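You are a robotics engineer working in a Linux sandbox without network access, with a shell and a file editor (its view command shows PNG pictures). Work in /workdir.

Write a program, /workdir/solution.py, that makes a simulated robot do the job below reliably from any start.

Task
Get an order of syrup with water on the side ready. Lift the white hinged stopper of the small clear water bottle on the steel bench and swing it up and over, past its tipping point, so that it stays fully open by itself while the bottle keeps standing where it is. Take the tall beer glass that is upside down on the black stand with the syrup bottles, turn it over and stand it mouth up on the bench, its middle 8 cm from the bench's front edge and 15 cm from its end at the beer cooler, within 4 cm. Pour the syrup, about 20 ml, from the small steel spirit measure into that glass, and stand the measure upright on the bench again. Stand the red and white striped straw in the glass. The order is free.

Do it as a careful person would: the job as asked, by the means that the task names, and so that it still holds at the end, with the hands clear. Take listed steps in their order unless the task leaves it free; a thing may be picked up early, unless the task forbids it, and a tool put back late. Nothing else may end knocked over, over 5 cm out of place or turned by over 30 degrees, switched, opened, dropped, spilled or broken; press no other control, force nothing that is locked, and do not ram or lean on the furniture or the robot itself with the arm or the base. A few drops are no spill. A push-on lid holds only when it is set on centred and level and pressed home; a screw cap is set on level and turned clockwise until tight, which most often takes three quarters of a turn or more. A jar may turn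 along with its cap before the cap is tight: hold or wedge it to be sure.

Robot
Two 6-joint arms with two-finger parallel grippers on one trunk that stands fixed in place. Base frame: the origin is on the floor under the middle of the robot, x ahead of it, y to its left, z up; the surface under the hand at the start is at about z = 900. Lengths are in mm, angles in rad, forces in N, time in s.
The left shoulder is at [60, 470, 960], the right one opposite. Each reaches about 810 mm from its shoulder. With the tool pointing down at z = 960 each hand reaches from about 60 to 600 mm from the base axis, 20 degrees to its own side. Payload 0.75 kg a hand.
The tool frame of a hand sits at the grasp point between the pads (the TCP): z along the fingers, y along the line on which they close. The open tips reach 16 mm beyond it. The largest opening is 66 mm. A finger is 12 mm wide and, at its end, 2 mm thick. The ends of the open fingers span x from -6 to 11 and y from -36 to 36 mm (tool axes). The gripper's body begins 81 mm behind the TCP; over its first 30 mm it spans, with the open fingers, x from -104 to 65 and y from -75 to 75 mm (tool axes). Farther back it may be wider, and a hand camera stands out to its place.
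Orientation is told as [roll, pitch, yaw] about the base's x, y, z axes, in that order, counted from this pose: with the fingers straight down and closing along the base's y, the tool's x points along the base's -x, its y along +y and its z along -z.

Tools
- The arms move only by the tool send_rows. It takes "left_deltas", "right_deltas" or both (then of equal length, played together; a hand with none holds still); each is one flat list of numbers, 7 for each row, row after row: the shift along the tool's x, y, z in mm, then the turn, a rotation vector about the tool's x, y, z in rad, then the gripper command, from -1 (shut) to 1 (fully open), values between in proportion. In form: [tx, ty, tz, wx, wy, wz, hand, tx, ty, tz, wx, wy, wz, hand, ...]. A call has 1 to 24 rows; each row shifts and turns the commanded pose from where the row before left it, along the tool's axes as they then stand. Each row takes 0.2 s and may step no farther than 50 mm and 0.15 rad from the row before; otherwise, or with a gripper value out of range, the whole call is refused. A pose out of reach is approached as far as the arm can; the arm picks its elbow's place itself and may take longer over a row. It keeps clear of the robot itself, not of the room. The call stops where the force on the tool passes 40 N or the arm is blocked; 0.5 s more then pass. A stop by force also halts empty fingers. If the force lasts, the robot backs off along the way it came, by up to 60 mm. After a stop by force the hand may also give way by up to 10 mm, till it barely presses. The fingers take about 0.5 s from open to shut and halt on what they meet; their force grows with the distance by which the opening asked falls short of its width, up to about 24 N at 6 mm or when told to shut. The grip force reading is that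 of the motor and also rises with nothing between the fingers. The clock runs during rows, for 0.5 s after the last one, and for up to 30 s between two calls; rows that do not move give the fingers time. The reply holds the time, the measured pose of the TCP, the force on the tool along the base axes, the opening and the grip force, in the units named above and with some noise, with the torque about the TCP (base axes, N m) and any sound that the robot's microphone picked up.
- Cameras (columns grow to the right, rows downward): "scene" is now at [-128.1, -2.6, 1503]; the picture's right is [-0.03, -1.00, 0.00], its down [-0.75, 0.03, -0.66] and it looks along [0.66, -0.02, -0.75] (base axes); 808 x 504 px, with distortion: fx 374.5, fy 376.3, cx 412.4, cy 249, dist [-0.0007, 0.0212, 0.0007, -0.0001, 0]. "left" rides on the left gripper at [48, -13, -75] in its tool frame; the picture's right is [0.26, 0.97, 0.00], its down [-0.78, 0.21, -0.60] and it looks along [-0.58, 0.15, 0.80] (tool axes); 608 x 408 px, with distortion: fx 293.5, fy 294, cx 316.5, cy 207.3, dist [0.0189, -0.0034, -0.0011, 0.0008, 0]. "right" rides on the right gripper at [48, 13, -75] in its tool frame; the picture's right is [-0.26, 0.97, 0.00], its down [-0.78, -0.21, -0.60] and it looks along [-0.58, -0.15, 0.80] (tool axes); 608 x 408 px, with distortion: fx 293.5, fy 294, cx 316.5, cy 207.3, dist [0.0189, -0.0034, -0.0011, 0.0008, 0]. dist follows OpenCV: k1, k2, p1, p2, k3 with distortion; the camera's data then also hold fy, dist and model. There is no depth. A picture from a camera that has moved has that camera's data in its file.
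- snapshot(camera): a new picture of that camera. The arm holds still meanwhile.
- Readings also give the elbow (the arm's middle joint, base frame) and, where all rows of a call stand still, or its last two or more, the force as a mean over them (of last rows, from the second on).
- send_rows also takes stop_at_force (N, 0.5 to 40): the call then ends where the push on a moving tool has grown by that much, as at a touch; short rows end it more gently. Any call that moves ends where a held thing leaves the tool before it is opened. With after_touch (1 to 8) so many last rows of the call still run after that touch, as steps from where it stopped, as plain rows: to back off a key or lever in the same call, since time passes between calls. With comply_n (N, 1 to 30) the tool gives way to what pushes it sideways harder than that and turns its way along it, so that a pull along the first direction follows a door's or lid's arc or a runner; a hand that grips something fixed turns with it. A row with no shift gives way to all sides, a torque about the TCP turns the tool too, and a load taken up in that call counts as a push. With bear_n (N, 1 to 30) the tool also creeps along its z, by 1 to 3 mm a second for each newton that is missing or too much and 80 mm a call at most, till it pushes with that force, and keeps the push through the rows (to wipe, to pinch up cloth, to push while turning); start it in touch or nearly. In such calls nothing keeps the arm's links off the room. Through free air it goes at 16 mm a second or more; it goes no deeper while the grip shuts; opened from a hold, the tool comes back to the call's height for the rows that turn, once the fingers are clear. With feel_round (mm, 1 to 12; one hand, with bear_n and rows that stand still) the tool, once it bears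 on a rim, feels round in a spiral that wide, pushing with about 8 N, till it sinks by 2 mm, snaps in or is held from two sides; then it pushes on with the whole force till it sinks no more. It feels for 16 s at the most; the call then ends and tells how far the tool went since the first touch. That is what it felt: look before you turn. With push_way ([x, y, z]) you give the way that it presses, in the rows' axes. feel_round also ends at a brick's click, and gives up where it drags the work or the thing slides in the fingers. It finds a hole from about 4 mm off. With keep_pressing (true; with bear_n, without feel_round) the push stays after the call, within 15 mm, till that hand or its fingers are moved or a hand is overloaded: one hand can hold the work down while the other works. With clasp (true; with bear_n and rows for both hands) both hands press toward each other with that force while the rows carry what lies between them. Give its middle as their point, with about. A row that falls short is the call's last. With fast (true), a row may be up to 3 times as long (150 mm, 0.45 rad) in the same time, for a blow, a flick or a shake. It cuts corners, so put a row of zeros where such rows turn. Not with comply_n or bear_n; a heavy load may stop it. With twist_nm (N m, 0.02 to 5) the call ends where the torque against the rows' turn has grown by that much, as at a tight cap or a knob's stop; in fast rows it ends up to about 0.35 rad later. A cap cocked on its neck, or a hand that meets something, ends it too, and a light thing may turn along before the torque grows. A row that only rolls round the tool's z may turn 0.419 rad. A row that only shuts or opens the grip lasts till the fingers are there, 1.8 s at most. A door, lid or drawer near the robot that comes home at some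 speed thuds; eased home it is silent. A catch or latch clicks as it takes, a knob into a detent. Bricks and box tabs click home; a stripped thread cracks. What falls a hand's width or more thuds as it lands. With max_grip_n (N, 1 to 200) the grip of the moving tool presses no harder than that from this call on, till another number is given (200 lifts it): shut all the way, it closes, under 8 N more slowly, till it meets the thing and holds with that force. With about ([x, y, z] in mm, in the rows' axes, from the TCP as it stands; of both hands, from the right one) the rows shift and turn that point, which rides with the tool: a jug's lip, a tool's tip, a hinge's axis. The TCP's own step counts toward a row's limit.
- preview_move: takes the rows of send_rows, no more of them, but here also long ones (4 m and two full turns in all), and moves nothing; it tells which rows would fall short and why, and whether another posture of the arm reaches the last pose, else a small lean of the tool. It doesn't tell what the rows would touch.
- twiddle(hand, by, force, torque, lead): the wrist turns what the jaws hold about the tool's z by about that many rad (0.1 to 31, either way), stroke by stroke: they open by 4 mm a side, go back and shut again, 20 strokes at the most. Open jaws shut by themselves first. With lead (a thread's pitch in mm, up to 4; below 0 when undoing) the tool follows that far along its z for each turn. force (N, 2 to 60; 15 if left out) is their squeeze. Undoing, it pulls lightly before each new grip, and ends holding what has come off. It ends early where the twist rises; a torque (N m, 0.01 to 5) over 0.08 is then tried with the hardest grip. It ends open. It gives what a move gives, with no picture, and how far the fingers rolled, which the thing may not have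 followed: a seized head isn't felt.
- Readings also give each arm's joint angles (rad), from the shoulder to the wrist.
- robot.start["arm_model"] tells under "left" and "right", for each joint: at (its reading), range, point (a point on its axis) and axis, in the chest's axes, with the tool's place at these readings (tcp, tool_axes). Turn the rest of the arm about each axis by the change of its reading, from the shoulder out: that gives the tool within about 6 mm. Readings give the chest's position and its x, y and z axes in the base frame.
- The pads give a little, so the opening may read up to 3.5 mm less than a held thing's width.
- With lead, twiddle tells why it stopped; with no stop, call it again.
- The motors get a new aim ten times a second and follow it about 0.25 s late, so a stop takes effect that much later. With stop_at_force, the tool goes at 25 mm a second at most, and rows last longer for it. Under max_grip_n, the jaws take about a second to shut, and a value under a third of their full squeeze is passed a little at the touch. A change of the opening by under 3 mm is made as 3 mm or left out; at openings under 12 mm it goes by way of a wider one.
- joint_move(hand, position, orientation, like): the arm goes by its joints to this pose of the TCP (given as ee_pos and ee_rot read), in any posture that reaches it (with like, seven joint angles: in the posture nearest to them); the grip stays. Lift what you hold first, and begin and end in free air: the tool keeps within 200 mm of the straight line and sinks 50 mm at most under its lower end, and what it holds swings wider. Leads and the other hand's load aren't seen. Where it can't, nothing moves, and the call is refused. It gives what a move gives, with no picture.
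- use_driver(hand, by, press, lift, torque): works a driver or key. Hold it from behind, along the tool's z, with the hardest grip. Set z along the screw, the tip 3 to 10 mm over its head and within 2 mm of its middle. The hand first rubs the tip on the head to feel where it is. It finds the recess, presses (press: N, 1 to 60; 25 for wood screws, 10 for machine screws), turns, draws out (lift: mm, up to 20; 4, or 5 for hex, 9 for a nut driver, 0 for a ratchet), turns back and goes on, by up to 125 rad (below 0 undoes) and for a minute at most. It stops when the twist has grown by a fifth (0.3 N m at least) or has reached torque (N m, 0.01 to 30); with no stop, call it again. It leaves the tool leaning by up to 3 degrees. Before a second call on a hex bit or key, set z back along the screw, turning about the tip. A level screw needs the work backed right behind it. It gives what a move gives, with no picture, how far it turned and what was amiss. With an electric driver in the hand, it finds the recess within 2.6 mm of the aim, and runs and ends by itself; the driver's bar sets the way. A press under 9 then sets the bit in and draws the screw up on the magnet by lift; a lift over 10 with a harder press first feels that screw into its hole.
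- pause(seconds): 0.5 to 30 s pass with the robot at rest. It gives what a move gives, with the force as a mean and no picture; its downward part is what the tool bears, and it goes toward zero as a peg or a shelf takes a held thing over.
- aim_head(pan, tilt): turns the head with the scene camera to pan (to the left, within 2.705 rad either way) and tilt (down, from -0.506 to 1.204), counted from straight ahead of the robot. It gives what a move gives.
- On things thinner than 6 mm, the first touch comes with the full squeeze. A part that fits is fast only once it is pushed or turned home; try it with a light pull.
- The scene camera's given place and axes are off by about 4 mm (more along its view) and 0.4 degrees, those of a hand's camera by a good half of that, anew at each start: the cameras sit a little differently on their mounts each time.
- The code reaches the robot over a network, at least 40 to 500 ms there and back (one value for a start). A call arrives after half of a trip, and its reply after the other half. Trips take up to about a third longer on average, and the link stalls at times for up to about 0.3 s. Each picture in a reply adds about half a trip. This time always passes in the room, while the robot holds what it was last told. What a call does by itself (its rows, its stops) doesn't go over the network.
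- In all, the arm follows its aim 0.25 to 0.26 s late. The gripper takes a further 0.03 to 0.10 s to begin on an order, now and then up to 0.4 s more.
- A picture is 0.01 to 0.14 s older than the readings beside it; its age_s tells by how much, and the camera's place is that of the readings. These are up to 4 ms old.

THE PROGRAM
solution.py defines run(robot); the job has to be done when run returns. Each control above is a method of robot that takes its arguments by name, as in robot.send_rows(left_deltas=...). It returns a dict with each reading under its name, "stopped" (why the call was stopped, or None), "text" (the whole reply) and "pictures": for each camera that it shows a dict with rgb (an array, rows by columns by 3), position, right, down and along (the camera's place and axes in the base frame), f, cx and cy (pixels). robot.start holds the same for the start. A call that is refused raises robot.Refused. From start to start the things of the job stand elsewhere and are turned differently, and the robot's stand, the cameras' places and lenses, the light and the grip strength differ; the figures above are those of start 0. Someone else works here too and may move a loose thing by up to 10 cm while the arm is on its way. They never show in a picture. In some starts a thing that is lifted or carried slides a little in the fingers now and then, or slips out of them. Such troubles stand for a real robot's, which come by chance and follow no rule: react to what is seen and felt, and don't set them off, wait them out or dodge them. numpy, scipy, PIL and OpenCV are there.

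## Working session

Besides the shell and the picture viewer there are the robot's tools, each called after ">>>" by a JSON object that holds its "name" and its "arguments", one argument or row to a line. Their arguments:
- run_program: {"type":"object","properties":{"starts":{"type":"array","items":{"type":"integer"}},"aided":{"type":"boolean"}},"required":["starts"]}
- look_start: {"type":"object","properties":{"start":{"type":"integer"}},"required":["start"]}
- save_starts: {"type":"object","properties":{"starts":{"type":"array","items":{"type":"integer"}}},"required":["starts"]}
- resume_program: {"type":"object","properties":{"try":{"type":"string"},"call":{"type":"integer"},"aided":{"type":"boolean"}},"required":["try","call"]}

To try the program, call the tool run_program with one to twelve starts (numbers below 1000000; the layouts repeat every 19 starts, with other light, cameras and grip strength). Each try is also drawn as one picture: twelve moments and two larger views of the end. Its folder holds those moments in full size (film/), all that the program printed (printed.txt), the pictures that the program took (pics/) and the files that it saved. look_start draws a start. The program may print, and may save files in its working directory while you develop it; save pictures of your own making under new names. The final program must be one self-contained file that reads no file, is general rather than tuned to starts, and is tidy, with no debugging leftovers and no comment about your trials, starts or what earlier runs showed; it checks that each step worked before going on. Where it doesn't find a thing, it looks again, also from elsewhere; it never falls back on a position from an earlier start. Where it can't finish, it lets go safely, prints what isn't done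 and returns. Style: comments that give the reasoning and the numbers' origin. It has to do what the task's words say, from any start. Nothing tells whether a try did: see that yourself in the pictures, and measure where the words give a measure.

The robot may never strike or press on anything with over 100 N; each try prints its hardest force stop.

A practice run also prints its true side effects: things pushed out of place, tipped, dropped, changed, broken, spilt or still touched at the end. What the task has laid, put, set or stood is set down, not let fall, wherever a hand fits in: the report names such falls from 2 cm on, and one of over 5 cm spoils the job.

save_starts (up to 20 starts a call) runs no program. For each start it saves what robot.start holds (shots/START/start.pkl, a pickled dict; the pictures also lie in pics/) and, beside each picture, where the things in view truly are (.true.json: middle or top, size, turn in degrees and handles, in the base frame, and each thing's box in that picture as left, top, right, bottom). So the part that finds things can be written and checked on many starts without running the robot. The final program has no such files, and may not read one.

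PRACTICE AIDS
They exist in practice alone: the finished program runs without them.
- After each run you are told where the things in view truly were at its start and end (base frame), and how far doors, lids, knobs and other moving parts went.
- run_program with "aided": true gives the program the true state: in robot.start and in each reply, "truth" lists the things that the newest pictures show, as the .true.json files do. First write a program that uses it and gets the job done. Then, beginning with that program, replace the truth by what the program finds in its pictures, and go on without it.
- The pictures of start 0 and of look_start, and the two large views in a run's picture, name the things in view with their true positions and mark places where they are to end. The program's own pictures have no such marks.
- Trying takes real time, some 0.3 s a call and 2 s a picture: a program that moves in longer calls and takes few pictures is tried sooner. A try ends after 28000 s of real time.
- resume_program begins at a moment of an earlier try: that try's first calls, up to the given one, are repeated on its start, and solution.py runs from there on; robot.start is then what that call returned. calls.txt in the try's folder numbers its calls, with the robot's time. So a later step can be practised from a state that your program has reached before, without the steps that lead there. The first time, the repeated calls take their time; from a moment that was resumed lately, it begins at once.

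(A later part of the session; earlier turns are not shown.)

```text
      travel right 1 30.0 need 30
   see stopper 0.73
   see measure 0.53
   see glass 0.48
   see straw 0.7
   state 124.0 [ 451.5  -16.4 1109. ] [-1.   -0.03  0.  ] [450. 203. 900.] [342.8 138.5 900. ] True (array([ 324.31, -162.21,  903.  ]), array([-0.98,  0.19,  0.  ])) False True set()
   shade 1.00 standing straw 0.06
saved at call 263
Not done: the straw stands in the glass.

start 101: the program ran to its end; ended at 420 s after 187 calls; force stops 0; side effects: none; picture: runs/019_start101/film.png
truly, at the start (base frame, mm): swing stopper middle [448.0, -20.0, 1143.0], turned to 0.0 degrees (shut 0.0, open 125.0); tall beer glass middle [538.0, 451.0, 979.0], turned 75.0 degrees; steel work bench top [620.0, -460.0, 900.0], turned -90.0 degrees; spirit measure middle [486.0, 144.0, 944.0], turned 93.0 degrees; paper straw middle [325.0, 38.0, 903.0], turned 8.0 degrees; black steel stand middle [733.0, 620.0, 450.0], turned -90.0 degrees; water flow lever middle [435.0, 563.0, 1274.0], turned to 80.0 degrees (shut 0.0, open 90.0); faceted tumbler middle [396.0, 601.0, 1021.0], turned -80.0 degrees; paper towel middle [419.0, 638.0, 971.0], its own corners [[346.0, 775.0, 973.0], [346.0, 519.0, 947.0], [492.0, 512.0, 950.0], [492.0, 775.0, 974.0]], 96% lying open; drip tray grid middle [419.0, 651.0, 970.0], turned -90.0 degrees; beer tap handle middle [403.0, 683.0, 1345.0], turned to 0.0 degrees (shut 0.0, open 48.0); syrup bottle cap middle [616.0, 431.0, 1206.0], turned -48.0 degrees; peach syrup bottle middle [616.0, 431.0, 1058.0], turned -48.0 degrees; bar spoon middle [535.0, -360.0, 904.0], turned -90.0 degrees; syrup bottle cap middle [701.0, 432.0, 1206.0],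 turned -28.0 degrees; braided beer hose middle [402.0, 512.0, 768.0]
truly, at the end (base frame, mm): swing stopper middle [419.0, -22.0, 1088.0], turned to 125.0 degrees (shut 0.0, open 125.0); tall beer glass middle [340.0, 138.0, 979.0], turned 5.0 degrees; spirit measure middle [445.0, 202.0, 944.0], turned 92.0 degrees; paper straw middle [330.0, 135.0, 1010.0], turned 16.0 degrees; black steel stand middle [733.0, 620.0, 450.0], turned -90.0 degrees; small water bottle middle [446.0, -23.0, 1023.0], turned -92.0 degrees; syrup bottle cap middle [616.0, 431.0, 1206.0], turned -48.0 degrees; card reader cancel key middle [555.0, 206.0, 925.0], slid to -0.0 (shut 0.0, open 2.0); card reader zero key middle [557.0, 190.0, 925.0], slid to -0.0 (shut 0.0, open 2.0); card reader seven key middle [571.0, 208.0, 928.0], slid to -0.0 (shut 0.0, open 2.0); card reader enter key middle [559.0, 173.0, 925.0], slid to -0.0 (shut 0.0, open 2.0); chilled water tap handle middle [403.0, 598.0, 1339.0], turned to 0.0 degrees (shut 0.0, open 48.0); card reader eight key middle [573.0, 192.0, 928.0], slid to -0.0 (shut 0.0, open 2.0); peach syrup bottle middle [616.0, 431.0, 1058.0], turned -48.0 degrees; card reader four key middle [587.0, 211.0, 931.0], slid to -0.0 (shut 0.0, open 2.0); faceted tumbler middle [396.0, 601.0, 1021.0], turned -80.0 degrees
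truly, parts that move: swing stopper turns from 0 (shut) to 125 (open) degrees: 0 at the start, 0 to 125 on the way, 125 at the end; water flow lever turns from 0 (shut) to 90 (open) degrees: 80 at the start, 80 to 80 on the way, 80 at the end; beer tap handle turns from 0 (shut) to 48 (open) degrees: 0 at the start, 0 to 0 on the way, 0 at the end; chilled water tap handle turns from 0 (shut) to 48 (open) degrees: 0 at the start, 0 to 0 on the way, 0 at the end; card reader cancel key slides from 0 (shut) to 2 (open) mm: -0 at the start, -0 to -0 on the way, -0 at the end; card reader zero key slides from 0 (shut) to 2 (open) mm: -0 at the start, -0 to -0 on the way, -0 at the end; card reader seven key slides from 0 (shut) to 2 (open) mm: -0 at the start, -0 to -0 on the way, -0 at the end; top drawer slides from 0 (shut) to 475 (open) mm: 0 at the start, 0 to 0 on the way, 0 at the end
0], 0.47)]
      spot measure [([-1.0, 1.0, -1.0], 0.47), ([10.0, 21.0, -3.0], 0.23), ([-0.0, 0.0, -0.0], 0.41), ([-0.0, 0.0, -0.0], 0.41)]
   took measure 21.8 [0.07 0.19 0.38]
      in hand measure [0.41 0.04 1.17 1.39] 0.35 0.12
   plan pour merit 13.9
   pour -50 -45
   check glass [1.1 0.4 0. ] 0.37 0.37
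      in hand measure [-0.06  0.25  0.36 -0.82] 0.37 0.35
      in hand measure [ 0.11 -0.08 -0.15 -0.3 ] 0.36 0.35
      in hand measure [-0.06  0.1   0.09  0.51] 0.36 0.34
   plan stand the measure on the bench merit 22.7
   stand at [185. -85.   0.] -59.669441095958014
      in hand measure [ 0.11  0.1  -0.15  0.44] 0.4 0.38
   touch 0.0 1.67 [-0.68 -0.85  1.67] [1.4, 0.4, 6.0]
   touch 4.0 4.34 [-0.74 -1.64  0.34] [0.8, 0.0, 6.7]
      in hand measure [ 0.01  0.61  0.52 -0.52] 0.36 0.31
   down False [-1.04 -1.65 -0.45] 0.6669086428125482
      travel left 1 30.0 need 30
   see stopper 0.68
   see measure 0.48
   see glass 0.49
   see straw 0.91
   state 124.0 [ 455.3  -18.8 1109. ] [-1.   -0.07  0.  ] [455.4 204.2 900. ] [350.  139.4 900. ] True (array([336.3,  40.2, 903. ]), array([0.99, 0.14, 0.  ])) False True set()
   shade 1.03 standing straw 0.06
saved at call 151
STEP stand_straw 345.4
   plan take the straw merit 27.0
   straw plan right [-0.99 -0.14 -0.  ] 15
      travel right 1 30.0 need 30
   straw again [ 3.02 -0.39  0.  ] [0.99 0.15 0.  ] 0.76
   touch 0.0 1.78 [ 0.61 -0.11  1.78] [-0.5, -3.4, 4.4]
   touch 4.0 2.66 [ 0.79  0.94 -1.34] [1.3, 2.9, 9.0]
   touch 8.0 7.38 [ 0.69  1.3  -0.62] [2.9, 7.9, 15.0]
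   plan put the straw in merit 24.5
      travel right 3 30.0 need 28
   plan look at [ 350.  139. 1090.] merit 29.7
      travel left 1 30.0 need 30
   watch [-0.33 -0.19  1.21] 0.7521293909010377 0.85 {'name': 'paper straw', 'centre': [309.0, 122.0, 1188.0], 'size': [197.0, 6.0, 6.0], 'yaw': 29.0, 'tilt': 110, 'foot_top_z': [1095.0, 1282.0]}
   check glass [0.  0.7 0. ] 0.32 0.32
   watch [-0.15 -0.06  2.53] 0.6731047453707215 0.84 {'name': 'paper straw', 'centre': [343.0, 138.0, 1016.0], 'size': [197.0, 6.0, 6.0], 'yaw': 20.0, 'tilt': 94, 'foot_top_z': [917.0, 1114.0]}
   check glass [141.   22.8   0. ] 0.21 0.21
      travel left 1 30.0 need 30
      travel right 3 30.0 need 16
   see stopper 0.69
   see measure 0.48
   see glass 0.48
   state 124.0 [ 455.3  -18.8 1109. ] [-1.   -0.07  0.  ] [455.  203.9 900. ] [350.  138.6 900. ] True None True True set()
   shade 1.06 standing straw 0.84
saved at call 187
The order is ready.

start 102: the program ran to its end; ended at 513 s after 192 calls; force stops 0; side effects: none; picture: runs/019_start102/film.png
truly, at the start (base frame, mm): swing stopper middle [448.0, 30.0, 1143.0], turned to 0.0 degrees (shut 0.0, open 125.0); tall beer glass middle [538.0, 501.0, 979.0], turned 75.0 degrees; steel work bench top [620.0, -410.0, 900.0], turned -90.0 degrees; spirit measure middle [363.0, 100.0, 944.0], turned -124.0 degrees; paper straw middle [419.0, -93.0, 903.0], turned -167.0 degrees; black steel stand middle [733.0, 670.0, 450.0], turned -90.0 degrees; faceted tumbler middle [396.0, 651.0, 1021.0], turned -80.0 degrees; chilled water tap handle middle [403.0, 648.0, 1339.0], turned to 0.0 degrees (shut 0.0, open 48.0); paper towel middle [419.0, 688.0, 971.0], its own corners [[346.0, 825.0, 973.0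], [346.0, 569.0, 947.0], [492.0, 562.0, 950.0], [492.0, 825.0, 974.0]], 96% lying open; syrup bottle cap middle [616.0, 481.0, 1206.0], turned -48.0 degrees; drip tray grid middle [419.0, 701.0, 970.0], turned -90.0 degrees; beer tap handle middle [403.0, 733.0, 1345.0], turned to 0.0 degrees (shut 0.0, open 48.0); peach syrup bottle middle [616.0, 481.0, 1058.0], turned -48.0 degrees; bar spoon middle [535.0, -310.0, 904.0], turned -90.0 degrees; syrup bottle cap middle [701.0, 482.0, 1206.0], turned -28.0 degrees; card reader cancel key middle [555.0, 256.0, 925.0], slid to -0.0 (shut 0.0, open 2.0)
truly, at the end (base frame, mm): swing stopper middle [423.0, 29.0, 1088.0], turned to 125.0 degrees (shut 0.0, open 125.0); tall beer glass middle [337.0, 185.0, 979.0], turned 3.0 degrees; spirit measure middle [361.0, 97.0, 944.0], turned -124.0 degrees; paper straw middle [330.0, 177.0, 1010.0], turned -143.0 degrees; black steel stand middle [733.0, 670.0, 450.0], turned -90.0 degrees; small water bottle middle [450.0, 29.0, 1023.0], turned -90.0 degrees; syrup bottle cap middle [616.0, 481.0, 1206.0], turned -48.0 degrees; card reader cancel key middle [555.0, 256.0, 925.0], slid to -0.0 (shut 0.0, open 2.0); card reader zero key middle [557.0, 240.0, 925.0], slid to -0.0 (shut 0.0, open 2.0); card reader seven key middle [571.0, 258.0, 928.0], slid to -0.0 (shut 0.0, open 2.0); chilled water tap handle middle [403.0, 648.0, 1339.0], turned to 0.0 degrees (shut 0.0, open 48.0); card reader enter key middle [559.0, 223.0, 925.0], slid to -0.0 (shut 0.0, open 2.0); card reader eight key middle [573.0, 242.0, 928.0], slid to -0.0 (shut 0.0, open 2.0); peach syrup bottle middle [616.0, 481.0, 1058.0], turned -48.0 degrees; card reader four key middle [587.0, 261.0, 931.0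], slid to -0.0 (shut 0.0, open 2.0); card reader nine key middle [576.0, 226.0, 928.0], slid to -0.0 (shut 0.0, open 2.0)
truly, parts that move: swing stopper turns from 0 (shut) to 125 (open) degrees: 0 at the start, 0 to 125 on the way, 125 at the end; chilled water tap handle turns from 0 (shut) to 48 (open) degrees: 0 at the start, 0 to 0 on the way, 0 at the end; beer tap handle turns from 0 (shut) to 48 (open) degrees: 0 at the start, 0 to 0 on the way, 0 at the end; card reader cancel key slides from 0 (shut) to 2 (open) mm: -0 at the start, -0 to -0 on the way, -0 at the end; card reader seven key slides from 0 (shut) to 2 (open) mm: -0 at the start, -0 to -0 on the way, -0 at the end; card reader enter key slides from 0 (shut) to 2 (open) mm: -0 at the start, -0 to -0 on the way, -0 at the end; card reader eight key slides from 0 (shut) to 2 (open) mm: -0 at the start, -0 to -0 on the way, -0 at the end; kitchen scale tare button slides from 0 (shut) to 2 (open) mm: -0 at the start, -0 to -0 on the way, -0 at the end
.0, 94.0, 2.0], 0.28), ([54.0, -34.0, -0.0], 0.3), ([76.0, -24.0, 1.0], 0.25)]
      spot measure [([0.0, 0.0, 0.0], 0.47), ([-31.0, 93.0, -3.0], 0.28), ([100.0, -58.0, -5.0], 0.25), ([-27.0, 88.0, -3.0], 0.27)]
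   took measure 22.0 [-0.19 -1.74  0.34]
      in hand measure [-0.91 -0.53  2.37  0.51] 0.37 0.21
   plan pour merit 14.7
   pour 10 45
   check glass [-0.8 -1.5  0. ] 0.33 0.33
      in hand measure [2.47 0.14 0.5  0.6 ] 0.33 0.08
      in hand measure [0.18 0.07 0.16 0.42] 0.4 0.36
      in hand measure [-0.05  0.2  -0.35  0.47] 0.33 0.32
   plan stand the measure on the bench merit 15.0
   stand at [ 100.4 -238.6    0. ] 29.953366398518053
      in hand measure [ 0.11 -0.58  0.14  0.45] 0.4 0.37
   touch 0.0 0.85 [0.9  0.17 0.85] [1.3, -2.5, 6.5]
   touch 4.0 4.63 [0.9  0.19 0.63] [-1.3, 2.1, 9.3]
      in hand measure [ 0.1  -0.39  0.06  0.74] 0.42 0.36
   down False [-0.87 -2.17  0.2 ] 0.6855640482234868
      travel left 3 30.0 need 30
   see stopper 0.7
   see measure 0.53
   see glass 0.49
   see straw 0.72
   state 126.0 [ 452.1   35.4 1109. ] [-1.   -0.07  0.  ] [362.9 101.4 900. ] [338.5 189.5 900. ] True (array([424.93, -87.43, 903.  ]), array([0.97, 0.23, 0.  ])) False True set()
   shade 0.99 standing straw 0.06
saved at call 156
STEP stand_straw 420.6
   plan take the straw merit 27.0
   straw plan right [-0.97 -0.23 -0.  ] 15
      travel right 1 30.0 need 30
   straw again [0.55 0.35 0.  ] [0.97 0.23 0.  ] 0.79
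   touch 0.0 0.54 [1.01 0.23 0.54] [1.3, 3.5, 9.3]
   touch 4.0 4.42 [0.33 0.14 0.42] [-0.3, 1.4, 14.6]
   plan put the straw in merit 23.6
      travel right 2 30.0 need 25
   plan look at [ 338.  190. 1090.] merit 29.4
      travel left 1 30.0 need 30
   watch [-0.    0.01  2.95] 0.8031978737991226 0.91 {'name': 'paper straw', 'centre': [312.0, 164.0, 1191.0], 'size': [197.0, 6.0, 6.0], 'yaw': -139.0, 'tilt': 109, 'foot_top_z': [1097.0, 1285.0]}
   check glass [0.8 0.  0. ] 0.5 0.5
   watch [0.35 0.34 2.38] 0.2025316896443303 0.88 {'name': 'paper straw', 'centre': [341.0, 185.0, 1017.0], 'size': [197.0, 6.0, 6.0], 'yaw': -146.0, 'tilt': 94, 'foot_top_z': [918.0, 1115.0]}
   check glass [0. 0. 0.] 0.24 0.24
      travel left 1 30.0 need 30
      travel right 3 30.0 need 17
   see stopper 0.69
   see measure 0.48
   see glass 0.49
   state 126.0 [ 452.1   35.4 1109. ] [-1.   -0.07  0.  ] [363.3 101.4 900. ] [338.9 189.5 900. ] True None True True set()
   shade 1.04 standing straw 0.80
saved at call 192
The order is ready.

start 103: the program ran to its end; ended at 455 s after 213 calls; force stops 0; side effects: none; picture: runs/019_start103/film.png
truly, at the start (base frame, mm): swing stopper middle [498.0, -20.0, 1143.0], turned to 0.0 degrees (shut 0.0, open 125.0); tall beer glass middle [588.0, 451.0, 979.0], turned 75.0 degrees; steel work bench top [670.0, -460.0, 900.0], turned -90.0 degrees; spirit measure middle [502.0, 73.0, 944.0], turned -46.0 degrees; paper straw middle [354.0, -115.0, 903.0], turned -133.0 degrees; black steel stand middle [784.0, 620.0, 450.0], turned -90.0 degrees; water flow lever middle [485.0, 563.0, 1274.0], turned to 80.0 degrees (shut 0.0, open 90.0); faceted tumbler middle [446.0, 601.0, 1021.0], turned -80.0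 degrees; chilled water tap handle middle [453.0, 598.0, 1339.0], turned to 0.0 degrees (shut 0.0, open 48.0); paper towel middle [469.0, 638.0, 971.0], its own corners [[396.0, 775.0, 973.0], [396.0, 519.0, 947.0], [542.0, 512.0, 950.0], [542.0, 775.0, 974.0]], 96% lying open; drip tray grid middle [469.0, 651.0, 970.0], turned -90.0 degrees; beer tap handle middle [453.0, 683.0, 1345.0], turned to 0.0 degrees (shut 0.0, open 48.0); syrup bottle cap middle [666.0, 431.0, 1206.0], turned -48.0 degrees; bar spoon middle [585.0, -360.0, 904.0], turned -90.0 degrees; peach syrup bottle middle [666.0, 431.0, 1058.0], turned -48.0 degrees; braided beer hose middle [452.0, 512.0, 768.0]
truly, at the end (base frame, mm): swing stopper middle [472.0, -21.0, 1088.0], turned to 125.0 degrees (shut 0.0, open 125.0); tall beer glass middle [393.0, 141.0, 979.0], turned -2.0 degrees; spirit measure middle [503.0, 201.0, 944.0], turned -43.0 degrees; paper straw middle [385.0, 132.0, 1010.0], turned -135.0 degrees; black steel stand middle [784.0, 620.0, 450.0], turned -90.0 degrees; small water bottle middle [498.0, -22.0, 1023.0], turned -92.0 degrees; syrup bottle cap middle [666.0, 431.0, 1206.0], turned -48.0 degrees; card reader cancel key middle [605.0, 206.0, 925.0], slid to -0.0 (shut 0.0, open 2.0); card reader zero key middle [607.0, 190.0, 925.0], slid to -0.0 (shut 0.0, open 2.0); card reader seven key middle [621.0, 208.0, 928.0], slid to -0.0 (shut 0.0, open 2.0); chilled water tap handle middle [453.0, 598.0, 1339.0], turned to 0.0 degrees (shut 0.0, open 48.0); card reader enter key middle [609.0, 173.0, 925.0], slid to -0.0 (shut 0.0, open 2.0); card reader eight key middle [623.0, 192.0, 928.0], slid to -0.0 (shut 0.0, open 2.0); peach syrup bottle middle [666.0,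 431.0, 1058.0], turned -48.0 degrees; card reader four key middle [637.0, 211.0, 931.0], slid to -0.0 (shut 0.0, open 2.0); faceted tumbler middle [446.0, 601.0, 1021.0], turned -80.0 degrees
truly, parts that move: swing stopper turns from 0 (shut) to 125 (open) degrees: 0 at the start, 0 to 125 on the way, 125 at the end; water flow lever turns from 0 (shut) to 90 (open) degrees: 80 at the start, 80 to 80 on the way, 80 at the end; chilled water tap handle turns from 0 (shut) to 48 (open) degrees: 0 at the start, 0 to 0 on the way, 0 at the end; beer tap handle turns from 0 (shut) to 48 (open) degrees: 0 at the start, 0 to 0 on the way, 0 at the end; bucket bail turns from 0 (shut) to 170 (open) degrees: -0 at the start, -0 to -0 on the way, -0 at the end; card reader cancel key slides from 0 (shut) to 2 (open) mm: -0 at the start, -0 to -0 on the way, -0 at the end; card reader zero key slides from 0 (shut) to 2 (open) mm: -0 at the start, -0 to -0 on the way, -0 at the end; card reader enter key slides from 0 (shut) to 2 (open) mm: -0 at the start, -0 to -0 on the way, -0 at the end
)]
      spot measure [([-1.0, 1.0, -2.0], 0.51), ([-1.0, 2.0, -2.0], 0.51), ([-1.0, 2.0, -2.0], 0.51), ([-1.0, 2.0, -2.0], 0.51)]
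   took measure 21.7 [-1.33  0.42 -0.55]
      in hand measure [-0.49 -0.09 -0.95 -2.93] 0.39 0.19
   plan pour merit 13.4
   pour -90 -45
   check glass [-0.7 -1.1  0. ] 0.35 0.35
      in hand measure [ 0.4  -0.02  0.08  0.38] 0.26 0.18
      in hand measure [-0.18  0.7   1.86  1.85] 0.27 0.2
      in hand measure [ 0.23  0.24 -0.63  0.  ] 0.26 0.21
   plan stand the measure on the bench merit 22.7
   stand at [188.1 -85.6   0. ] -89.76161541941484
      in hand measure [ 0.35 -0.17 -1.04 -1.2 ] 0.28 0.26
   touch 0.0 0.14 [ 0.47 -0.6   0.14] [2.2, -0.8, 5.0]
   touch 4.0 3.31 [ 0.6  -0.52 -0.69] [4.5, -0.2, 6.6]
   touch 8.0 7.45 [ 1.14 -1.02 -0.55] [1.3, 0.6, 10.3]
      in hand measure [ 0.05 -0.29  0.86  0.94] 0.24 0.2
   down False [ 1.42 -0.76 -1.16] 0.6765177193542092
      travel left 1 30.0 need 26
   see stopper 0.7
   see measure 0.5
   see glass 0.47
   see straw 0.68
   state 124.0 [ 500.1  -13.6 1109. ] [-1.   -0.03  0.  ] [501.2 209.5 900. ] [393.3 146.9 900. ] True (array([ 359.5 , -109.27,  903.  ]), array([0.67, 0.74, 0.  ])) False True set()
   shade 0.98 standing straw 0.06
saved at call 176
STEP stand_straw 384.6
   plan take the straw merit 27.0
   straw plan right [-0.67 -0.74 -0.  ] 15
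      travel right 1 30.0 need 30
   straw again [-0.06  0.95  0.  ] [0.67 0.74 0.  ] 0.93
   touch 0.0 1.63 [1.   0.46 1.63] [2.6, 1.6, 17.4]
   touch 4.0 5.19 [0.91 0.39 1.19] [0.0, 0.6, 21.3]
   plan put the straw in merit 24.6
      travel right 2 30.0 need 28
   plan look at [ 393.  147. 1090.] merit 29.6
      travel left 1 30.0 need 30
   watch [1.15 0.78 5.23] 0.7774462940354715 0.91 {'name': 'paper straw', 'centre': [367.0, 120.0, 1190.0], 'size': [197.0, 6.0, 6.0], 'yaw': -143.0, 'tilt': 110, 'foot_top_z': [1097.0, 1284.0]}
   check glass [1.1 0.  0. ] 0.51 0.51
   watch [-2.88 -2.13 -3.1 ] 1.0791808581905846 0.74 {'name': 'paper straw', 'centre': [393.0, 142.0, 1013.0], 'size': [197.0, 6.0, 6.0], 'yaw': -144.0, 'tilt': 93, 'foot_top_z': [915.0, 1112.0]}
   check glass [ 1.4 -0.7  0. ] 0.22 0.22
      travel left 1 30.0 need 30
      travel right 3 30.0 need 15
   see stopper 0.69
   see measure 0.49
   see glass 0.45
   state 124.0 [ 500.1  -13.6 1109. ] [-1.   -0.03  0.  ] [501.2 209.5 900. ] [393.3 146.9 900. ] True None True True set()
   shade 1.02 standing straw 0.87
saved at call 213
The order is ready.

start 104: the program ran to its end; ended at 450 s after 214 calls; force stops 0; side effects: none; picture: runs/019_start104/film.png
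truly, at the start (base frame, mm): swing stopper middle [498.0, -20.0, 1143.0], turned to 0.0 degrees (shut 0.0, open 125.0); tall beer glass middle [588.0, 451.0, 979.0], turned 75.0 degrees; steel work bench top [670.0, -460.0, 900.0], turned -90.0 degrees; spirit measure middle [463.0, 65.0, 944.0], turned 157.0 degrees; paper straw middle [369.0, -175.0, 903.0], turned -141.0 degrees; black steel stand middle [784.0, 620.0, 450.0], turned -90.0 degrees; water flow lever middle [485.0, 563.0, 1274.0], turned to 80.0 degrees (shut 0.0, open 90.0); faceted tumbler middle [446.0, 601.0, 1021.0], turned -80.0 degrees; chilled water tap handle middle [453.0, 598.0, 1339.0], turned to 0.0 degrees (shut 0.0, open 48.0); paper towel middle [469.0, 638.0, 971.0], its own corners [[396.0, 775.0, 973.0], [396.0, 519.0, 947.0], [542.0, 512.0, 950.0], [542.0, 775.0, 974.0]], 96% lying open; drip tray grid middle [469.0, 651.0, 970.0], turned -90.0 degrees; beer tap handle middle [453.0, 683.0, 1345.0], turned to 0.0 degrees (shut 0.0, open 48.0); syrup bottle cap middle [666.0, 431.0, 1206.0], turned -48.0 degrees; bar spoon middle [585.0, -360.0, 904.0], turned -90.0 degrees; peach syrup bottle middle [666.0, 431.0, 1058.0], turned -48.0 degrees; braided beer hose middle [452.0, 512.0, 768.0]
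truly, at the end (base frame, mm): swing stopper middle [465.0, -27.0, 1088.0], turned to 125.0 degrees (shut 0.0, open 125.0); tall beer glass middle [390.0, 140.0, 979.0], turned -2.0 degrees; spirit measure middle [498.0, 206.0, 944.0], turned -173.0 degrees; paper straw middle [382.0, 135.0, 1010.0], turned -144.0 degrees; black steel stand middle [784.0, 620.0, 450.0], turned -90.0 degrees; small water bottle middle [492.0, -29.0, 1023.0], turned -93.0 degrees; syrup bottle cap middle [666.0, 431.0, 1206.0], turned -48.0 degrees; card reader cancel key middle [605.0, 206.0, 925.0], slid to -0.0 (shut 0.0, open 2.0); card reader zero key middle [607.0, 190.0, 925.0], slid to -0.0 (shut 0.0, open 2.0); card reader seven key middle [621.0, 208.0, 928.0], slid to -0.0 (shut 0.0, open 2.0); card reader enter key middle [609.0, 173.0, 925.0], slid to -0.0 (shut 0.0, open 2.0); card reader eight key middle [623.0, 192.0, 928.0], slid to -0.0 (shut 0.0, open 2.0); chilled water tap handle middle [453.0, 598.0, 1339.0], turned to 0.0 degrees (shut 0.0, open 48.0); peach syrup bottle middle [666.0, 431.0, 1058.0], turned -48.0 degrees; card reader four key middle [637.0, 211.0, 931.0], slid to -0.0 (shut 0.0, open 2.0); faceted tumbler middle [446.0, 601.0, 1021.0], turned -80.0 degrees
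truly, parts that move: swing stopper turns from 0 (shut) to 125 (open) degrees: 0 at the start, 0 to 125 on the way, 125 at the end; water flow lever turns from 0 (shut) to 90 (open) degrees: 80 at the start, 80 to 80 on the way, 80 at the end; chilled water tap handle turns from 0 (shut) to 48 (open) degrees: 0 at the start, 0 to 0 on the way, 0 at the end; beer tap handle turns from 0 (shut) to 48 (open) degrees: 0 at the start, 0 to 0 on the way, 0 at the end; card reader cancel key slides from 0 (shut) to 2 (open) mm: -0 at the start, -0 to -0 on the way, -0 at the end; card reader zero key slides from 0 (shut) to 2 (open) mm: -0 at the start, -0 to -0 on the way, -0 at the end; card reader enter key slides from 0 (shut) to 2 (open) mm: -0 at the start, -0 to -0 on the way, -0 at the end; card reader seven key slides from 0 (shut) to 2 (open) mm: -0 at the start, -0 to -0 on the way, -0 at the end
([0.0, 2.0, 0.0], 0.51), ([0.0, 2.0, 0.0], 0.51), ([0.0, 2.0, 0.0], 0.51)]
      spot measure [([0.0, 2.0, -0.0], 0.54), ([-17.0, 5.0, 0.0], 0.2), ([-21.0, 65.0, 2.0], 0.18), ([124.0, -11.0, -7.0], 0.23)]
   took measure 21.8 [-0.38  1.1  -0.85]
      in hand measure [-1.21  0.11  1.46  0.93] 0.47 0.19
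   plan pour merit 15.4
   pour -90 -45
   check glass [1.5 1.5 0. ] 0.33 0.33
      in hand measure [-0.01  0.12 -0.05  0.07] 0.4 0.4
      in hand measure [ 0.12  0.    0.16 -1.21] 0.41 0.37
      in hand measure [ 0.08  0.11 -0.17  1.08] 0.4 0.36
   plan stand the measure on the bench merit 22.1
   stand at [185.1 -82.6   0. ] -80
      in hand measure [ 0.04  0.11  0.07 -0.24] 0.43 0.42
   touch 0.0 0.98 [0.73 0.22 0.98] [2.9, -0.5, 5.8]
   touch 4.0 3.65 [ 1.63 -0.21 -0.35] [3.0, 0.5, 8.0]
      in hand measure [0.08 0.07 0.18 0.93] 0.41 0.36
   down False [ 1.62  1.19 -0.45] 0.6649036743164474
      travel left 1 30.0 need 30
   see stopper 0.72
   see measure 0.47
   see glass 0.48
   see straw 0.67
   state 124.0 [ 483.9  -21.4 1109. ] [-1.   -0.07  0.  ] [490.2 210.  900. ] [383.  143.6 900. ] True (array([ 362.9, -172.2,  903. ]), array([0.77, 0.64, 0.  ])) False True set()
   shade 0.98 standing straw 0.06
saved at call 177
STEP stand_straw 378.8
   plan take the straw merit 27.0
   straw plan right [-0.77 -0.64 -0.  ] 15
      travel right 1 30.0 need 30
   straw again [1.99 1.83 0.  ] [0.78 0.63 0.  ] 0.92
   touch 0.0 1.37 [-0.37  0.3   1.37] [0.6, 0.5, 16.8]
   touch 4.0 5.81 [0.41 0.14 1.81] [-4.3, -0.3, 22.7]
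   plan put the straw in merit 24.4
      travel right 3 30.0 need 28
   plan look at [ 383.  144. 1090.] merit 29.6
      travel left 1 30.0 need 30
   watch [-0.47 -0.34 -3.05] 0.24960113214305862 0.95 {'name': 'paper straw', 'centre': [363.0, 123.0, 1187.0], 'size': [197.0, 6.0, 6.0], 'yaw': -143.0, 'tilt': 109, 'foot_top_z': [1093.0, 1280.0]}
   check glass [-0.4  0.   0. ] 0.54 0.54
   watch [ 2.01  1.5  -3.66] 0.5843362936820318 0.88 {'name': 'paper straw', 'centre': [393.0, 145.0, 1017.0], 'size': [197.0, 6.0, 6.0], 'yaw': -149.0, 'tilt': 94, 'foot_top_z': [918.0, 1115.0]}
   check glass [-1.2  1.2  0. ] 0.25 0.25
      travel left 1 30.0 need 30
      travel right 3 30.0 need 17
   see stopper 0.68
   see measure 0.47
   see glass 0.46
   state 126.0 [ 483.9  -21.4 1109. ] [-1.   -0.07  0.  ] [489.9 210.  900. ] [383.  142.9 900. ] True None True True set()
   shade 1.02 standing straw 0.83
saved at call 214
The order is ready.

start 105: the program ran to its end; ended at 562 s after 272 calls; force stops 0; side effects: none; picture: runs/019_start105/film.png
truly, at the start (base frame, mm): swing stopper middle [448.0, -20.0, 1143.0], turned to 0.0 degrees (shut 0.0, open 125.0); tall beer glass middle [538.0, 451.0, 979.0], turned 75.0 degrees; steel work bench top [620.0, -460.0, 900.0], turned -90.0 degrees; spirit measure middle [436.0, 194.0, 944.0], turned 106.0 degrees; paper straw middle [285.0, -140.0, 903.0], turned 96.0 degrees; black steel stand middle [733.0, 620.0, 450.0], turned -90.0 degrees; faceted tumbler middle [396.0, 601.0, 1021.0], turned -80.0 degrees; paper towel middle [419.0, 638.0, 971.0], its own corners [[346.0, 775.0, 973.0], [346.0, 519.0, 947.0], [492.0, 512.0, 950.0], [492.0, 775.0, 974.0]], 96% lying open; drip tray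 grid middle [419.0, 651.0, 970.0], turned -90.0 degrees; syrup bottle cap middle [616.0, 431.0, 1206.0], turned -48.0 degrees; peach syrup bottle middle [616.0, 431.0, 1058.0], turned -48.0 degrees; bar spoon middle [535.0, -360.0, 904.0], turned -90.0 degrees; syrup bottle cap middle [701.0, 432.0, 1206.0], turned -28.0 degrees; braided beer hose middle [402.0, 512.0, 768.0]; tongs middle [625.0, -436.0, 915.0], turned -90.0 degrees; strawberry syrup bottle middle [701.0, 432.0, 1058.0], turned -28.0 degrees
truly, at the end (base frame, mm): swing stopper middle [423.0, -21.0, 1088.0], turned to 125.0 degrees (shut 0.0, open 125.0); tall beer glass middle [337.0, 136.0, 979.0], turned -12.0 degrees; spirit measure middle [437.0, 193.0, 944.0], turned 107.0 degrees; paper straw middle [328.0, 130.0, 1010.0], turned 40.0 degrees; black steel stand middle [733.0, 620.0, 450.0], turned -90.0 degrees; small water bottle middle [450.0, -21.0, 1023.0], turned -91.0 degrees; syrup bottle cap middle [616.0, 431.0, 1206.0], turned -48.0 degrees; card reader cancel key middle [555.0, 206.0, 925.0], slid to -0.0 (shut 0.0, open 2.0); card reader zero key middle [557.0, 190.0, 925.0], slid to -0.0 (shut 0.0, open 2.0); card reader seven key middle [571.0, 208.0, 928.0], slid to -0.0 (shut 0.0, open 2.0); card reader enter key middle [559.0, 173.0, 925.0], slid to -0.0 (shut 0.0, open 2.0); chilled water tap handle middle [403.0, 598.0, 1339.0], turned to 0.0 degrees (shut 0.0, open 48.0); card reader eight key middle [573.0, 192.0, 928.0], slid to -0.0 (shut 0.0, open 2.0); peach syrup bottle middle [616.0, 431.0, 1058.0], turned -48.0 degrees; card reader four key middle [587.0, 211.0, 931.0], slid to -0.0 (shut 0.0, open 2.0); faceted tumbler middle [396.0, 601.0, 1021.0], turned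 -80.0 degrees
truly, parts that move: swing stopper turns from 0 (shut) to 125 (open) degrees: 0 at the start, 0 to 125 on the way, 125 at the end; chilled water tap handle turns from 0 (shut) to 48 (open) degrees: 0 at the start, 0 to 0 on the way, 0 at the end; beer tap handle turns from 0 (shut) to 48 (open) degrees: 0 at the start, 0 to 0 on the way, 0 at the end; card reader cancel key slides from 0 (shut) to 2 (open) mm: -0 at the start, -0 to -0 on the way, -0 at the end; card reader zero key slides from 0 (shut) to 2 (open) mm: -0 at the start, -0 to -0 on the way, -0 at the end; card reader enter key slides from 0 (shut) to 2 (open) mm: -0 at the start, -0 to -0 on the way, -0 at the end; card reader seven key slides from 0 (shut) to 2 (open) mm: -0 at the start, -0 to -0 on the way, -0 at the end; card reader eight key slides from 0 (shut) to 2 (open) mm: -0 at the start, -0 to -0 on the way, -0 at the end
.0 3.99 [ 2.24 -1.29 -0.01] [6.3, 0.2, 19.8]
Breaking off stand_straw: the fingers shut to 26.7 mm, so not on the straw.
      travel right 1 30.0 need 30
   see stopper 0.72
   see measure 0.49
   see glass 0.48
   see straw 0.8
   state 126.0 [ 447.5  -14.6 1109. ] [-1.   -0.03  0.  ] [433.3 198.4 900. ] [333.5 141.  900. ] True (array([ 365.63, -167.28,  903.  ]), array([-0.09,  1.  ,  0.  ])) False True set()
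   shade 1.01 standing straw 0.10
saved at call 216
STEP stand_straw 455.0
   plan take the straw merit 27.0
   straw plan right [ 0.09 -1.   -0.  ] 15
      travel right 1 30.0 need 30
   straw again [-0.69  3.71  0.  ] [-0.11  0.99  0.  ] 0.96
   touch 0.0 0.23 [-0.43  0.08  0.23] [2.5, 1.0, 8.7]
   touch 4.0 4.32 [0.49 0.18 0.32] [1.9, -0.9, 20.8]
Breaking off stand_straw: the fingers shut to 28.8 mm, so not on the straw.
      travel right 1 30.0 need 30
   see stopper 0.72
   see measure 0.49
   see glass 0.48
   see straw 0.81
   state 126.0 [ 447.5  -14.6 1109. ] [-1.   -0.03  0.  ] [433.6 198.4 900. ] [333.5 140.6 900. ] True (array([ 365.8 , -167.49,  903.  ]), array([-0.09,  1.  ,  0.  ])) False True set()
   shade 1.01 standing straw 0.10
saved at call 235
STEP stand_straw 492.1
   plan take the straw merit 27.0
   straw plan right [ 0.09 -1.   -0.  ] 15
      travel right 1 30.0 need 30
   straw again [-0.78  3.96  0.  ] [-0.11  0.99  0.  ] 0.96
   touch 0.0 0.41 [1.33 0.   0.41] [2.4, -0.2, 10.6]
   touch 4.0 3.43 [ 1.4  -0.24 -0.57] [7.2, -0.6, 19.7]
   touch 8.0 8.21 [ 1.99 -0.17  0.21] [3.8, -2.8, 26.9]
   plan put the straw in merit 23.5
      travel right 2 30.0 need 28
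   plan look at [ 334.  141. 1090.] merit 29.3
      travel left 1 30.0 need 30
   watch [ 1.78  1.54 -0.46] 0.06138668352685308 0.95 {'name': 'paper straw', 'centre': [309.0, 117.0, 1188.0], 'size': [197.0, 6.0, 6.0], 'yaw': 42.0, 'tilt': 109, 'foot_top_z': [1095.0, 1282.0]}
   check glass [ 0.7 -0.7  0. ] 0.48 0.48
   watch [-0.36 -0.32  1.39] 0.15799559334023308 0.86 {'name': 'paper straw', 'centre': [338.0, 138.0, 1019.0], 'size': [197.0, 6.0, 6.0], 'yaw': 40.0, 'tilt': 94, 'foot_top_z': [920.0, 1117.0]}
   check glass [ 1.5 -1.1  0. ] 0.23 0.23
      travel left 1 30.0 need 30
      travel right 3 30.0 need 16
   see stopper 0.74
   see measure 0.5
   see glass 0.46
   state 126.0 [ 447.5  -14.6 1109. ] [-1.   -0.03  0.  ] [433.3 198.4 900. ] [333.5 140.2 900. ] True None True True set()
   shade 1.04 standing straw 0.88
saved at call 272
The order is ready.

start 106: the program ran to its end; ended at 422 s after 193 calls; force stops 0; side effects: none; picture: runs/019_start106/film.png
truly, at the start (base frame, mm): swing stopper middle [548.0, -20.0, 1143.0], turned to 0.0 degrees (shut 0.0, open 125.0); tall beer glass middle [638.0, 451.0, 979.0], turned 75.0 degrees; steel work bench top [720.0, -460.0, 900.0], turned -90.0 degrees; spirit measure middle [557.0, 175.0, 944.0], turned -104.0 degrees; paper straw middle [499.0, -156.0, 903.0], turned -39.0 degrees; black steel stand middle [834.0, 620.0, 450.0], turned -90.0 degrees; faceted tumbler middle [496.0, 601.0, 1021.0], turned -80.0 degrees; water flow lever middle [535.0, 563.0, 1274.0], turned to 80.0 degrees (shut 0.0, open 90.0); chilled water tap handle middle [503.0, 598.0, 1339.0], turned to 0.0 degrees (shut 0.0, open 48.0); beer flow lever middle [535.0, 648.0, 1274.0], turned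 to 80.0 degrees (shut 0.0, open 90.0); paper towel middle [519.0, 638.0, 971.0], its own corners [[446.0, 775.0, 973.0], [446.0, 519.0, 947.0], [592.0, 512.0, 950.0], [592.0, 775.0, 974.0]], 96% lying open; drip tray grid middle [519.0, 651.0, 970.0], turned -90.0 degrees; beer tap handle middle [503.0, 683.0, 1345.0], turned to 0.0 degrees (shut 0.0, open 48.0); syrup bottle cap middle [716.0, 431.0, 1206.0], turned -48.0 degrees; bar spoon middle [635.0, -360.0, 904.0], turned -90.0 degrees; peach syrup bottle middle [716.0, 431.0, 1058.0], turned -48.0 degrees
truly, at the end (base frame, mm): swing stopper middle [529.0, -16.0, 1088.0], turned to 125.0 degrees (shut 0.0, open 125.0); tall beer glass middle [441.0, 137.0, 979.0], turned 0.0 degrees; spirit measure middle [558.0, 176.0, 944.0], turned -101.0 degrees; paper straw middle [430.0, 135.0, 1010.0], turned 25.0 degrees; black steel stand middle [834.0, 620.0, 450.0], turned -90.0 degrees; small water bottle middle [556.0, -17.0, 1023.0], turned -92.0 degrees; syrup bottle cap middle [716.0, 431.0, 1206.0], turned -48.0 degrees; card reader cancel key middle [655.0, 206.0, 925.0], slid to -0.0 (shut 0.0, open 2.0); card reader zero key middle [657.0, 190.0, 925.0], slid to -0.0 (shut 0.0, open 2.0); card reader seven key middle [671.0, 208.0, 928.0], slid to -0.0 (shut 0.0, open 2.0); card reader enter key middle [659.0, 173.0, 925.0], slid to -0.0 (shut 0.0, open 2.0); chilled water tap handle middle [503.0, 598.0, 1339.0], turned to 0.0 degrees (shut 0.0, open 48.0); card reader eight key middle [673.0, 192.0, 928.0], slid to -0.0 (shut 0.0, open 2.0); peach syrup bottle middle [716.0, 431.0, 1058.0], turned -48.0 degrees; card reader four key middle [687.0, 211.0, 931.0], slid to -0.0 (shut 0.0, open 2.0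); faceted tumbler middle [496.0, 601.0, 1021.0], turned -80.0 degrees
truly, parts that move: swing stopper turns from 0 (shut) to 125 (open) degrees: 0 at the start, 0 to 125 on the way, 125 at the end; water flow lever turns from 0 (shut) to 90 (open) degrees: 80 at the start, 80 to 80 on the way, 80 at the end; chilled water tap handle turns from 0 (shut) to 48 (open) degrees: 0 at the start, 0 to 0 on the way, 0 at the end; beer flow lever turns from 0 (shut) to 90 (open) degrees: 80 at the start, 80 to 80 on the way, 80 at the end; beer tap handle turns from 0 (shut) to 48 (open) degrees: 0 at the start, 0 to 0 on the way, 0 at the end; card reader enter key slides from 0 (shut) to 2 (open) mm: -0 at the start, -0 to -0 on the way, -0 at the end; card reader seven key slides from 0 (shut) to 2 (open) mm: -0 at the start, -0 to -0 on the way, -0 at the end; card reader cancel key slides from 0 (shut) to 2 (open) mm: -0 at the start, -0 to -0 on the way, -0 at the end
0.39), ([-0.0, -1.0, -1.0], 0.39)]
   took measure 21.2 [-0.52  0.66  1.19]
      in hand measure [-1.4  -0.33 -0.99 -2.09] 0.3 0.04
   plan pour merit 13.4
   pour -70 -45
   check glass [ 0.  -0.4  0. ] 0.32 0.32
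      in hand measure [-0.4   0.63  1.65  4.8 ] 0.25 0.21
   plan pour merit 14.0
   pour -70 -45
   check glass [-0.7 -1.4  0. ] 0.31 0.31
      in hand measure [-0.02 -0.1  -0.01 -0.17] 0.28 0.28
      in hand measure [ 0.09 -0.33  0.02 -0.01] 0.25 0.22
      in hand measure [ 0.09  0.19  0.07 -0.45] 0.28 0.27
   plan stand the measure on the bench merit 23.5
   stand at [ 196.  -111.9    0. ] -69.95217964167895
      in hand measure [ 0.14 -0.16 -0.01 -0.26] 0.32 0.3
   touch 0.0 1.98 [0.44 0.52 1.98] [2.8, 0.3, 4.7]
   touch 4.0 4.81 [1.18 0.31 0.81] [2.6, 0.7, 7.7]
      in hand measure [ 0.05 -0.16  0.36  1.14] 0.28 0.23
   down False [ 0.56  1.4  -0.8 ] 0.9569242089989805
      travel left 1 30.0 need 30
   see stopper 0.7
   see measure 0.44
   see glass 0.44
   see straw 0.78
   state 126.0 [ 555.7  -14.4 1109. ] [-1.   -0.03  0.  ] [558.4 176.5 900. ] [441.4 138.6 900. ] True (array([ 500.29, -154.61,  903.  ]), array([-0.78,  0.63,  0.  ])) False True set()
   shade 1.00 standing straw 0.05
saved at call 151
STEP stand_straw 338.8
   plan take the straw merit 23.4
   straw plan right [-0.78  0.63  0.  ] 15
      travel right 1 30.0 need 21
   straw again [ 1.93 -1.6   0.  ] [-0.78  0.63  0.  ] 0.81
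   touch 0.0 1.73 [-0.81  0.59  1.73] [-12.4, -11.8, 0.6]
   touch 4.0 5.24 [-0.34  0.61  1.24] [7.8, 12.2, 16.8]
   plan put the straw in merit 24.8
      travel right 3 30.0 need 21
   plan look at [ 441.  139. 1090.] merit 29.6
      travel left 1 30.0 need 30
   watch [-0.08 -0.07 -6.1 ] 0.14348467316187086 0.87 {'name': 'paper straw', 'centre': [409.0, 120.0, 1184.0], 'size': [197.0, 6.0, 6.0], 'yaw': 32.0, 'tilt': 110, 'foot_top_z': [1091.0, 1278.0]}
   check glass [1.5 0.  0. ] 0.47 0.47
   watch [0.09 0.08 4.83] 0.5656665632347093 0.85 {'name': 'paper straw', 'centre': [443.0, 141.0, 1020.0], 'size': [197.0, 6.0, 6.0], 'yaw': 28.0, 'tilt': 93, 'foot_top_z': [921.0, 1118.0]}
   check glass [ 85.8 102.4   0. ] 0.22 0.19
      travel left 1 30.0 need 30
      travel right 3 30.0 need 16
   see stopper 0.71
   see measure 0.4
   see glass 0.43
   state 126.0 [ 555.7  -14.4 1109. ] [-1.   -0.03  0.  ] [558.4 177.2 900. ] [441.7 138.6 900. ] True None True True set()
   shade 1.02 standing straw 0.86
saved at call 193
The order is ready.
```

```bash
cd /workdir; grep -v -e match -e "travel" -e "see " runs/019_start0/printed.txt | cut -c1-220 | head -70
```

```text
map [254. 235. 900.] [ 438.   -70.7 1109. ] 0.74 [-1.   -0.07  0.  ] [489.   21.5 900. ] [ 528.7  394.6 1058. ]
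map [262. 236. 900.] [ 450.9  -72.4 1109. ] 0.49 [-1.   -0.07  0.  ] [502.3  20.6 900. ] [ 542.   399.4 1058. ]
   state 0.0 [ 451.6  -72.7 1109. ] [-1.   -0.07  0.  ] [501.5  21.  900. ] [ 542.   399.4 1058. ] False (array([313.82, -33.23, 903.  ]), array([-0.85,  0.53,  0.  ])) False False set()
saved at call 36
STEP open_stopper 110.2
   plan push the stopper merit 30.0
   plan hold the bottle merit 28.0
   hinge [-2.3  0.8  0. ] 0.74
   hinge [0.  0.4 0. ] 0.71
   state 124.0 [ 449.3  -71.5 1109. ] [-1.   -0.07  0.  ] [501.9  21.  900. ] [ 542.   399.4 1058. ] False (array([313.93, -33.11, 903.  ]), array([-0.85,  0.53,  0.  ])) False False set()
saved at call 67
STEP stand_glass 191.0
   freedom 0.0
   plan take the measure merit 10.4
      spot measure [([-1.0, -0.0, 1.0], 0.49), ([-13.0, -25.0, 2.0], 0.39), ([-18.0, 28.0, 1.0], 0.29), ([-23.0, -18.0, 3.0], 0.31)]
      spot measure [([-1.0, -0.0, 1.0], 0.51), ([-26.0, -16.0, 1.0], 0.27), ([60.0, 96.0, 9.0], 0.26), ([60.0, 96.0, 9.0], 0.26)]
   took measure 22.5 [ 0.04 -1.12  1.69]
      in hand measure [-1.71  0.42  2.31  3.47] 0.31 0.06
   plan stand the measure on the bench merit 10.4
   stand at [185. -85.   0.] -20
      in hand measure [ 2.88 -0.02 -0.32  1.57] 0.27 0.03
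   touch 0.0 2.74 [-0.31 -0.29  2.74] [1.6, -1.1, 5.4]
   touch 4.0 5.88 [ 0.77 -0.28  1.88] [0.9, 0.4, 8.7]
      in hand measure [ 0.16  0.11 -0.26  2.  ] 0.33 0.22
   down False [-1.13  2.38  0.77] 2.069468865395977
   first look [-1.9 -3.8  0. ] 0.58
   plan take the glass merit 6.9
   glass yaw 50.0
      spot glass [([1.0, 3.0, -0.0], 0.7), ([1.0, 3.0, -0.0], 0.7), ([1.0, 3.0, -0.0], 0.7), ([1.0, 3.0, -0.0], 0.7)]
   took glass 48.3 [-1.28 -1.66 -0.45]
      in hand glass [ 17.13  -0.43   7.81 -14.46] 0.38 0.09
   plan stand the glass on the bench merit -inf
Breaking off stand_glass: there is no clear way to stand the glass on the bench.
   touch 0.0 4.86 [-0.95  0.63  4.86] [2.7, 0.7, 32.7]
   state 124.0 [ 449.3  -71.5 1109. ] [-1.   -0.07  0.  ] [446. 153. 900.] [ 540.1  395.6 1058. ] False (array([314.16, -33.25, 903.  ]), array([-0.85,  0.53,  0.  ])) False False {'glass'}
   plan look at [392. 106. 960.] merit 29.5
   state 124.0 [ 449.3  -71.5 1109. ] [-1.   -0.07  0.  ] [445.6 153.  900. ] [ 540.1  395.6 1058. ] False (array([314.18, -33.13, 903.  ]), array([-0.85,  0.53,  0.  ])) False False {'glass'}
   plan look at [ 372. -164.  940.] merit 29.5
   state 124.0 [ 449.3  -70.  1109. ] [-1.   -0.07  0.  ] [445.6 153.  900. ] [ 540.1  395.6 1058. ] False (array([313.36, -33.16, 903.  ]), array([-0.85,  0.53,  0.  ])) False False {'glass'}
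   plan look at [482.  16. 960.] merit 26.4
   state 124.0 [ 449.3  -70.  1109. ] [-1.   -0.07  0.  ] [445.6 153.  900. ] [ 540.1  395.6 1058. ] False (array([313.62, -34.11, 903.  ]), array([-0.85,  0.52,  0.  ])) False False {'glass'}
saved at call 155
STEP stand_glass 421.8
   freedom 30.0
   first look [-6.3  0.1  0. ] 0.58
   plan take the glass merit 7.0
   glass yaw 50.0
      spot glass [([1.0, 4.0, 0.0], 0.67), ([-0.0, 1.0, -2.0], 0.65), ([-0.0, 1.0, -2.0], 0.65), ([-0.0, 1.0, -2.0], 0.65)]
   took glass 47.9 [-0.11 -0.43  0.56]
      in hand glass [-5.37  0.7  14.35 25.31] 0.09 -0.05
   plan stand the glass on the bench merit 29.5
   stand at [  80. -150.    0.] 15
      in hand glass [11.53 -0.44 -8.91 33.06] 0.15 0.0
   plan stand the glass on the bench merit 29.6
   stand at [  80. -150.    0.] 15
      in hand glass [-0.1  -0.47 -0.15  0.15] 0.29 0.28
   touch 0.0 -1.0 [-0.16  0.47 -1.  ] [3.1, -4.5, 4.7]
   touch 4.0 -0.84 [-0.1   0.   -4.84] [1.6, -3.9, 4.5]
   touch 8.0 0.75 [-0.22 -0.77 -7.25] [0.8, -4.9, 5.0]
   touch 12.0 -0.12 [  1.79   1.31 -12.12] [1.7, -3.4, 5.3]
   touch 16.0 -0.7 [  0.44  -0.11 -16.7 ] [1.5, -2.6, 4.4]
   touch 20.0 -1.23 [ -0.76   0.54 -21.23] [1.3, -4.2, 4.3]
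Breaking off stand_glass: the left hand felt no bench under it.
   touch 0.0 2.02 [-0.58  0.43  2.02] [-1.3, -1.4, 5.9]
   touch 4.0 3.06 [-1.14  0.84 -0.94] [-5.1, 0.0, 8.2]
   touch 8.0 4.6 [-0.76  0.58 -3.4 ] [-6.3, -2.3, 9.2]
   state 124.0 [ 450.8  -70.  1109. ] [-1.   -0.07  0.  ] [446.  153.4 900. ] [ 533.8  395.7 1058. ] False (array([314.59, -33.14, 903.  ]), array([-0.85,  0.53,  0.  ])) False False {'glass'}
   plan look at [392. 106. 960.] merit 29.5
   state 124.0 [ 450.8  -70.  1109. ] [-1.   -0.07  0.  ] [446.4 152.6 900. ] [ 533.8  395.7 1058. ] False (array([314.02, -33.11, 903.  ]), array([-0.85,  0.53,  0.  ])) False False {'glass'}
   plan look at [ 372. -164.  940.] merit 29.5
```

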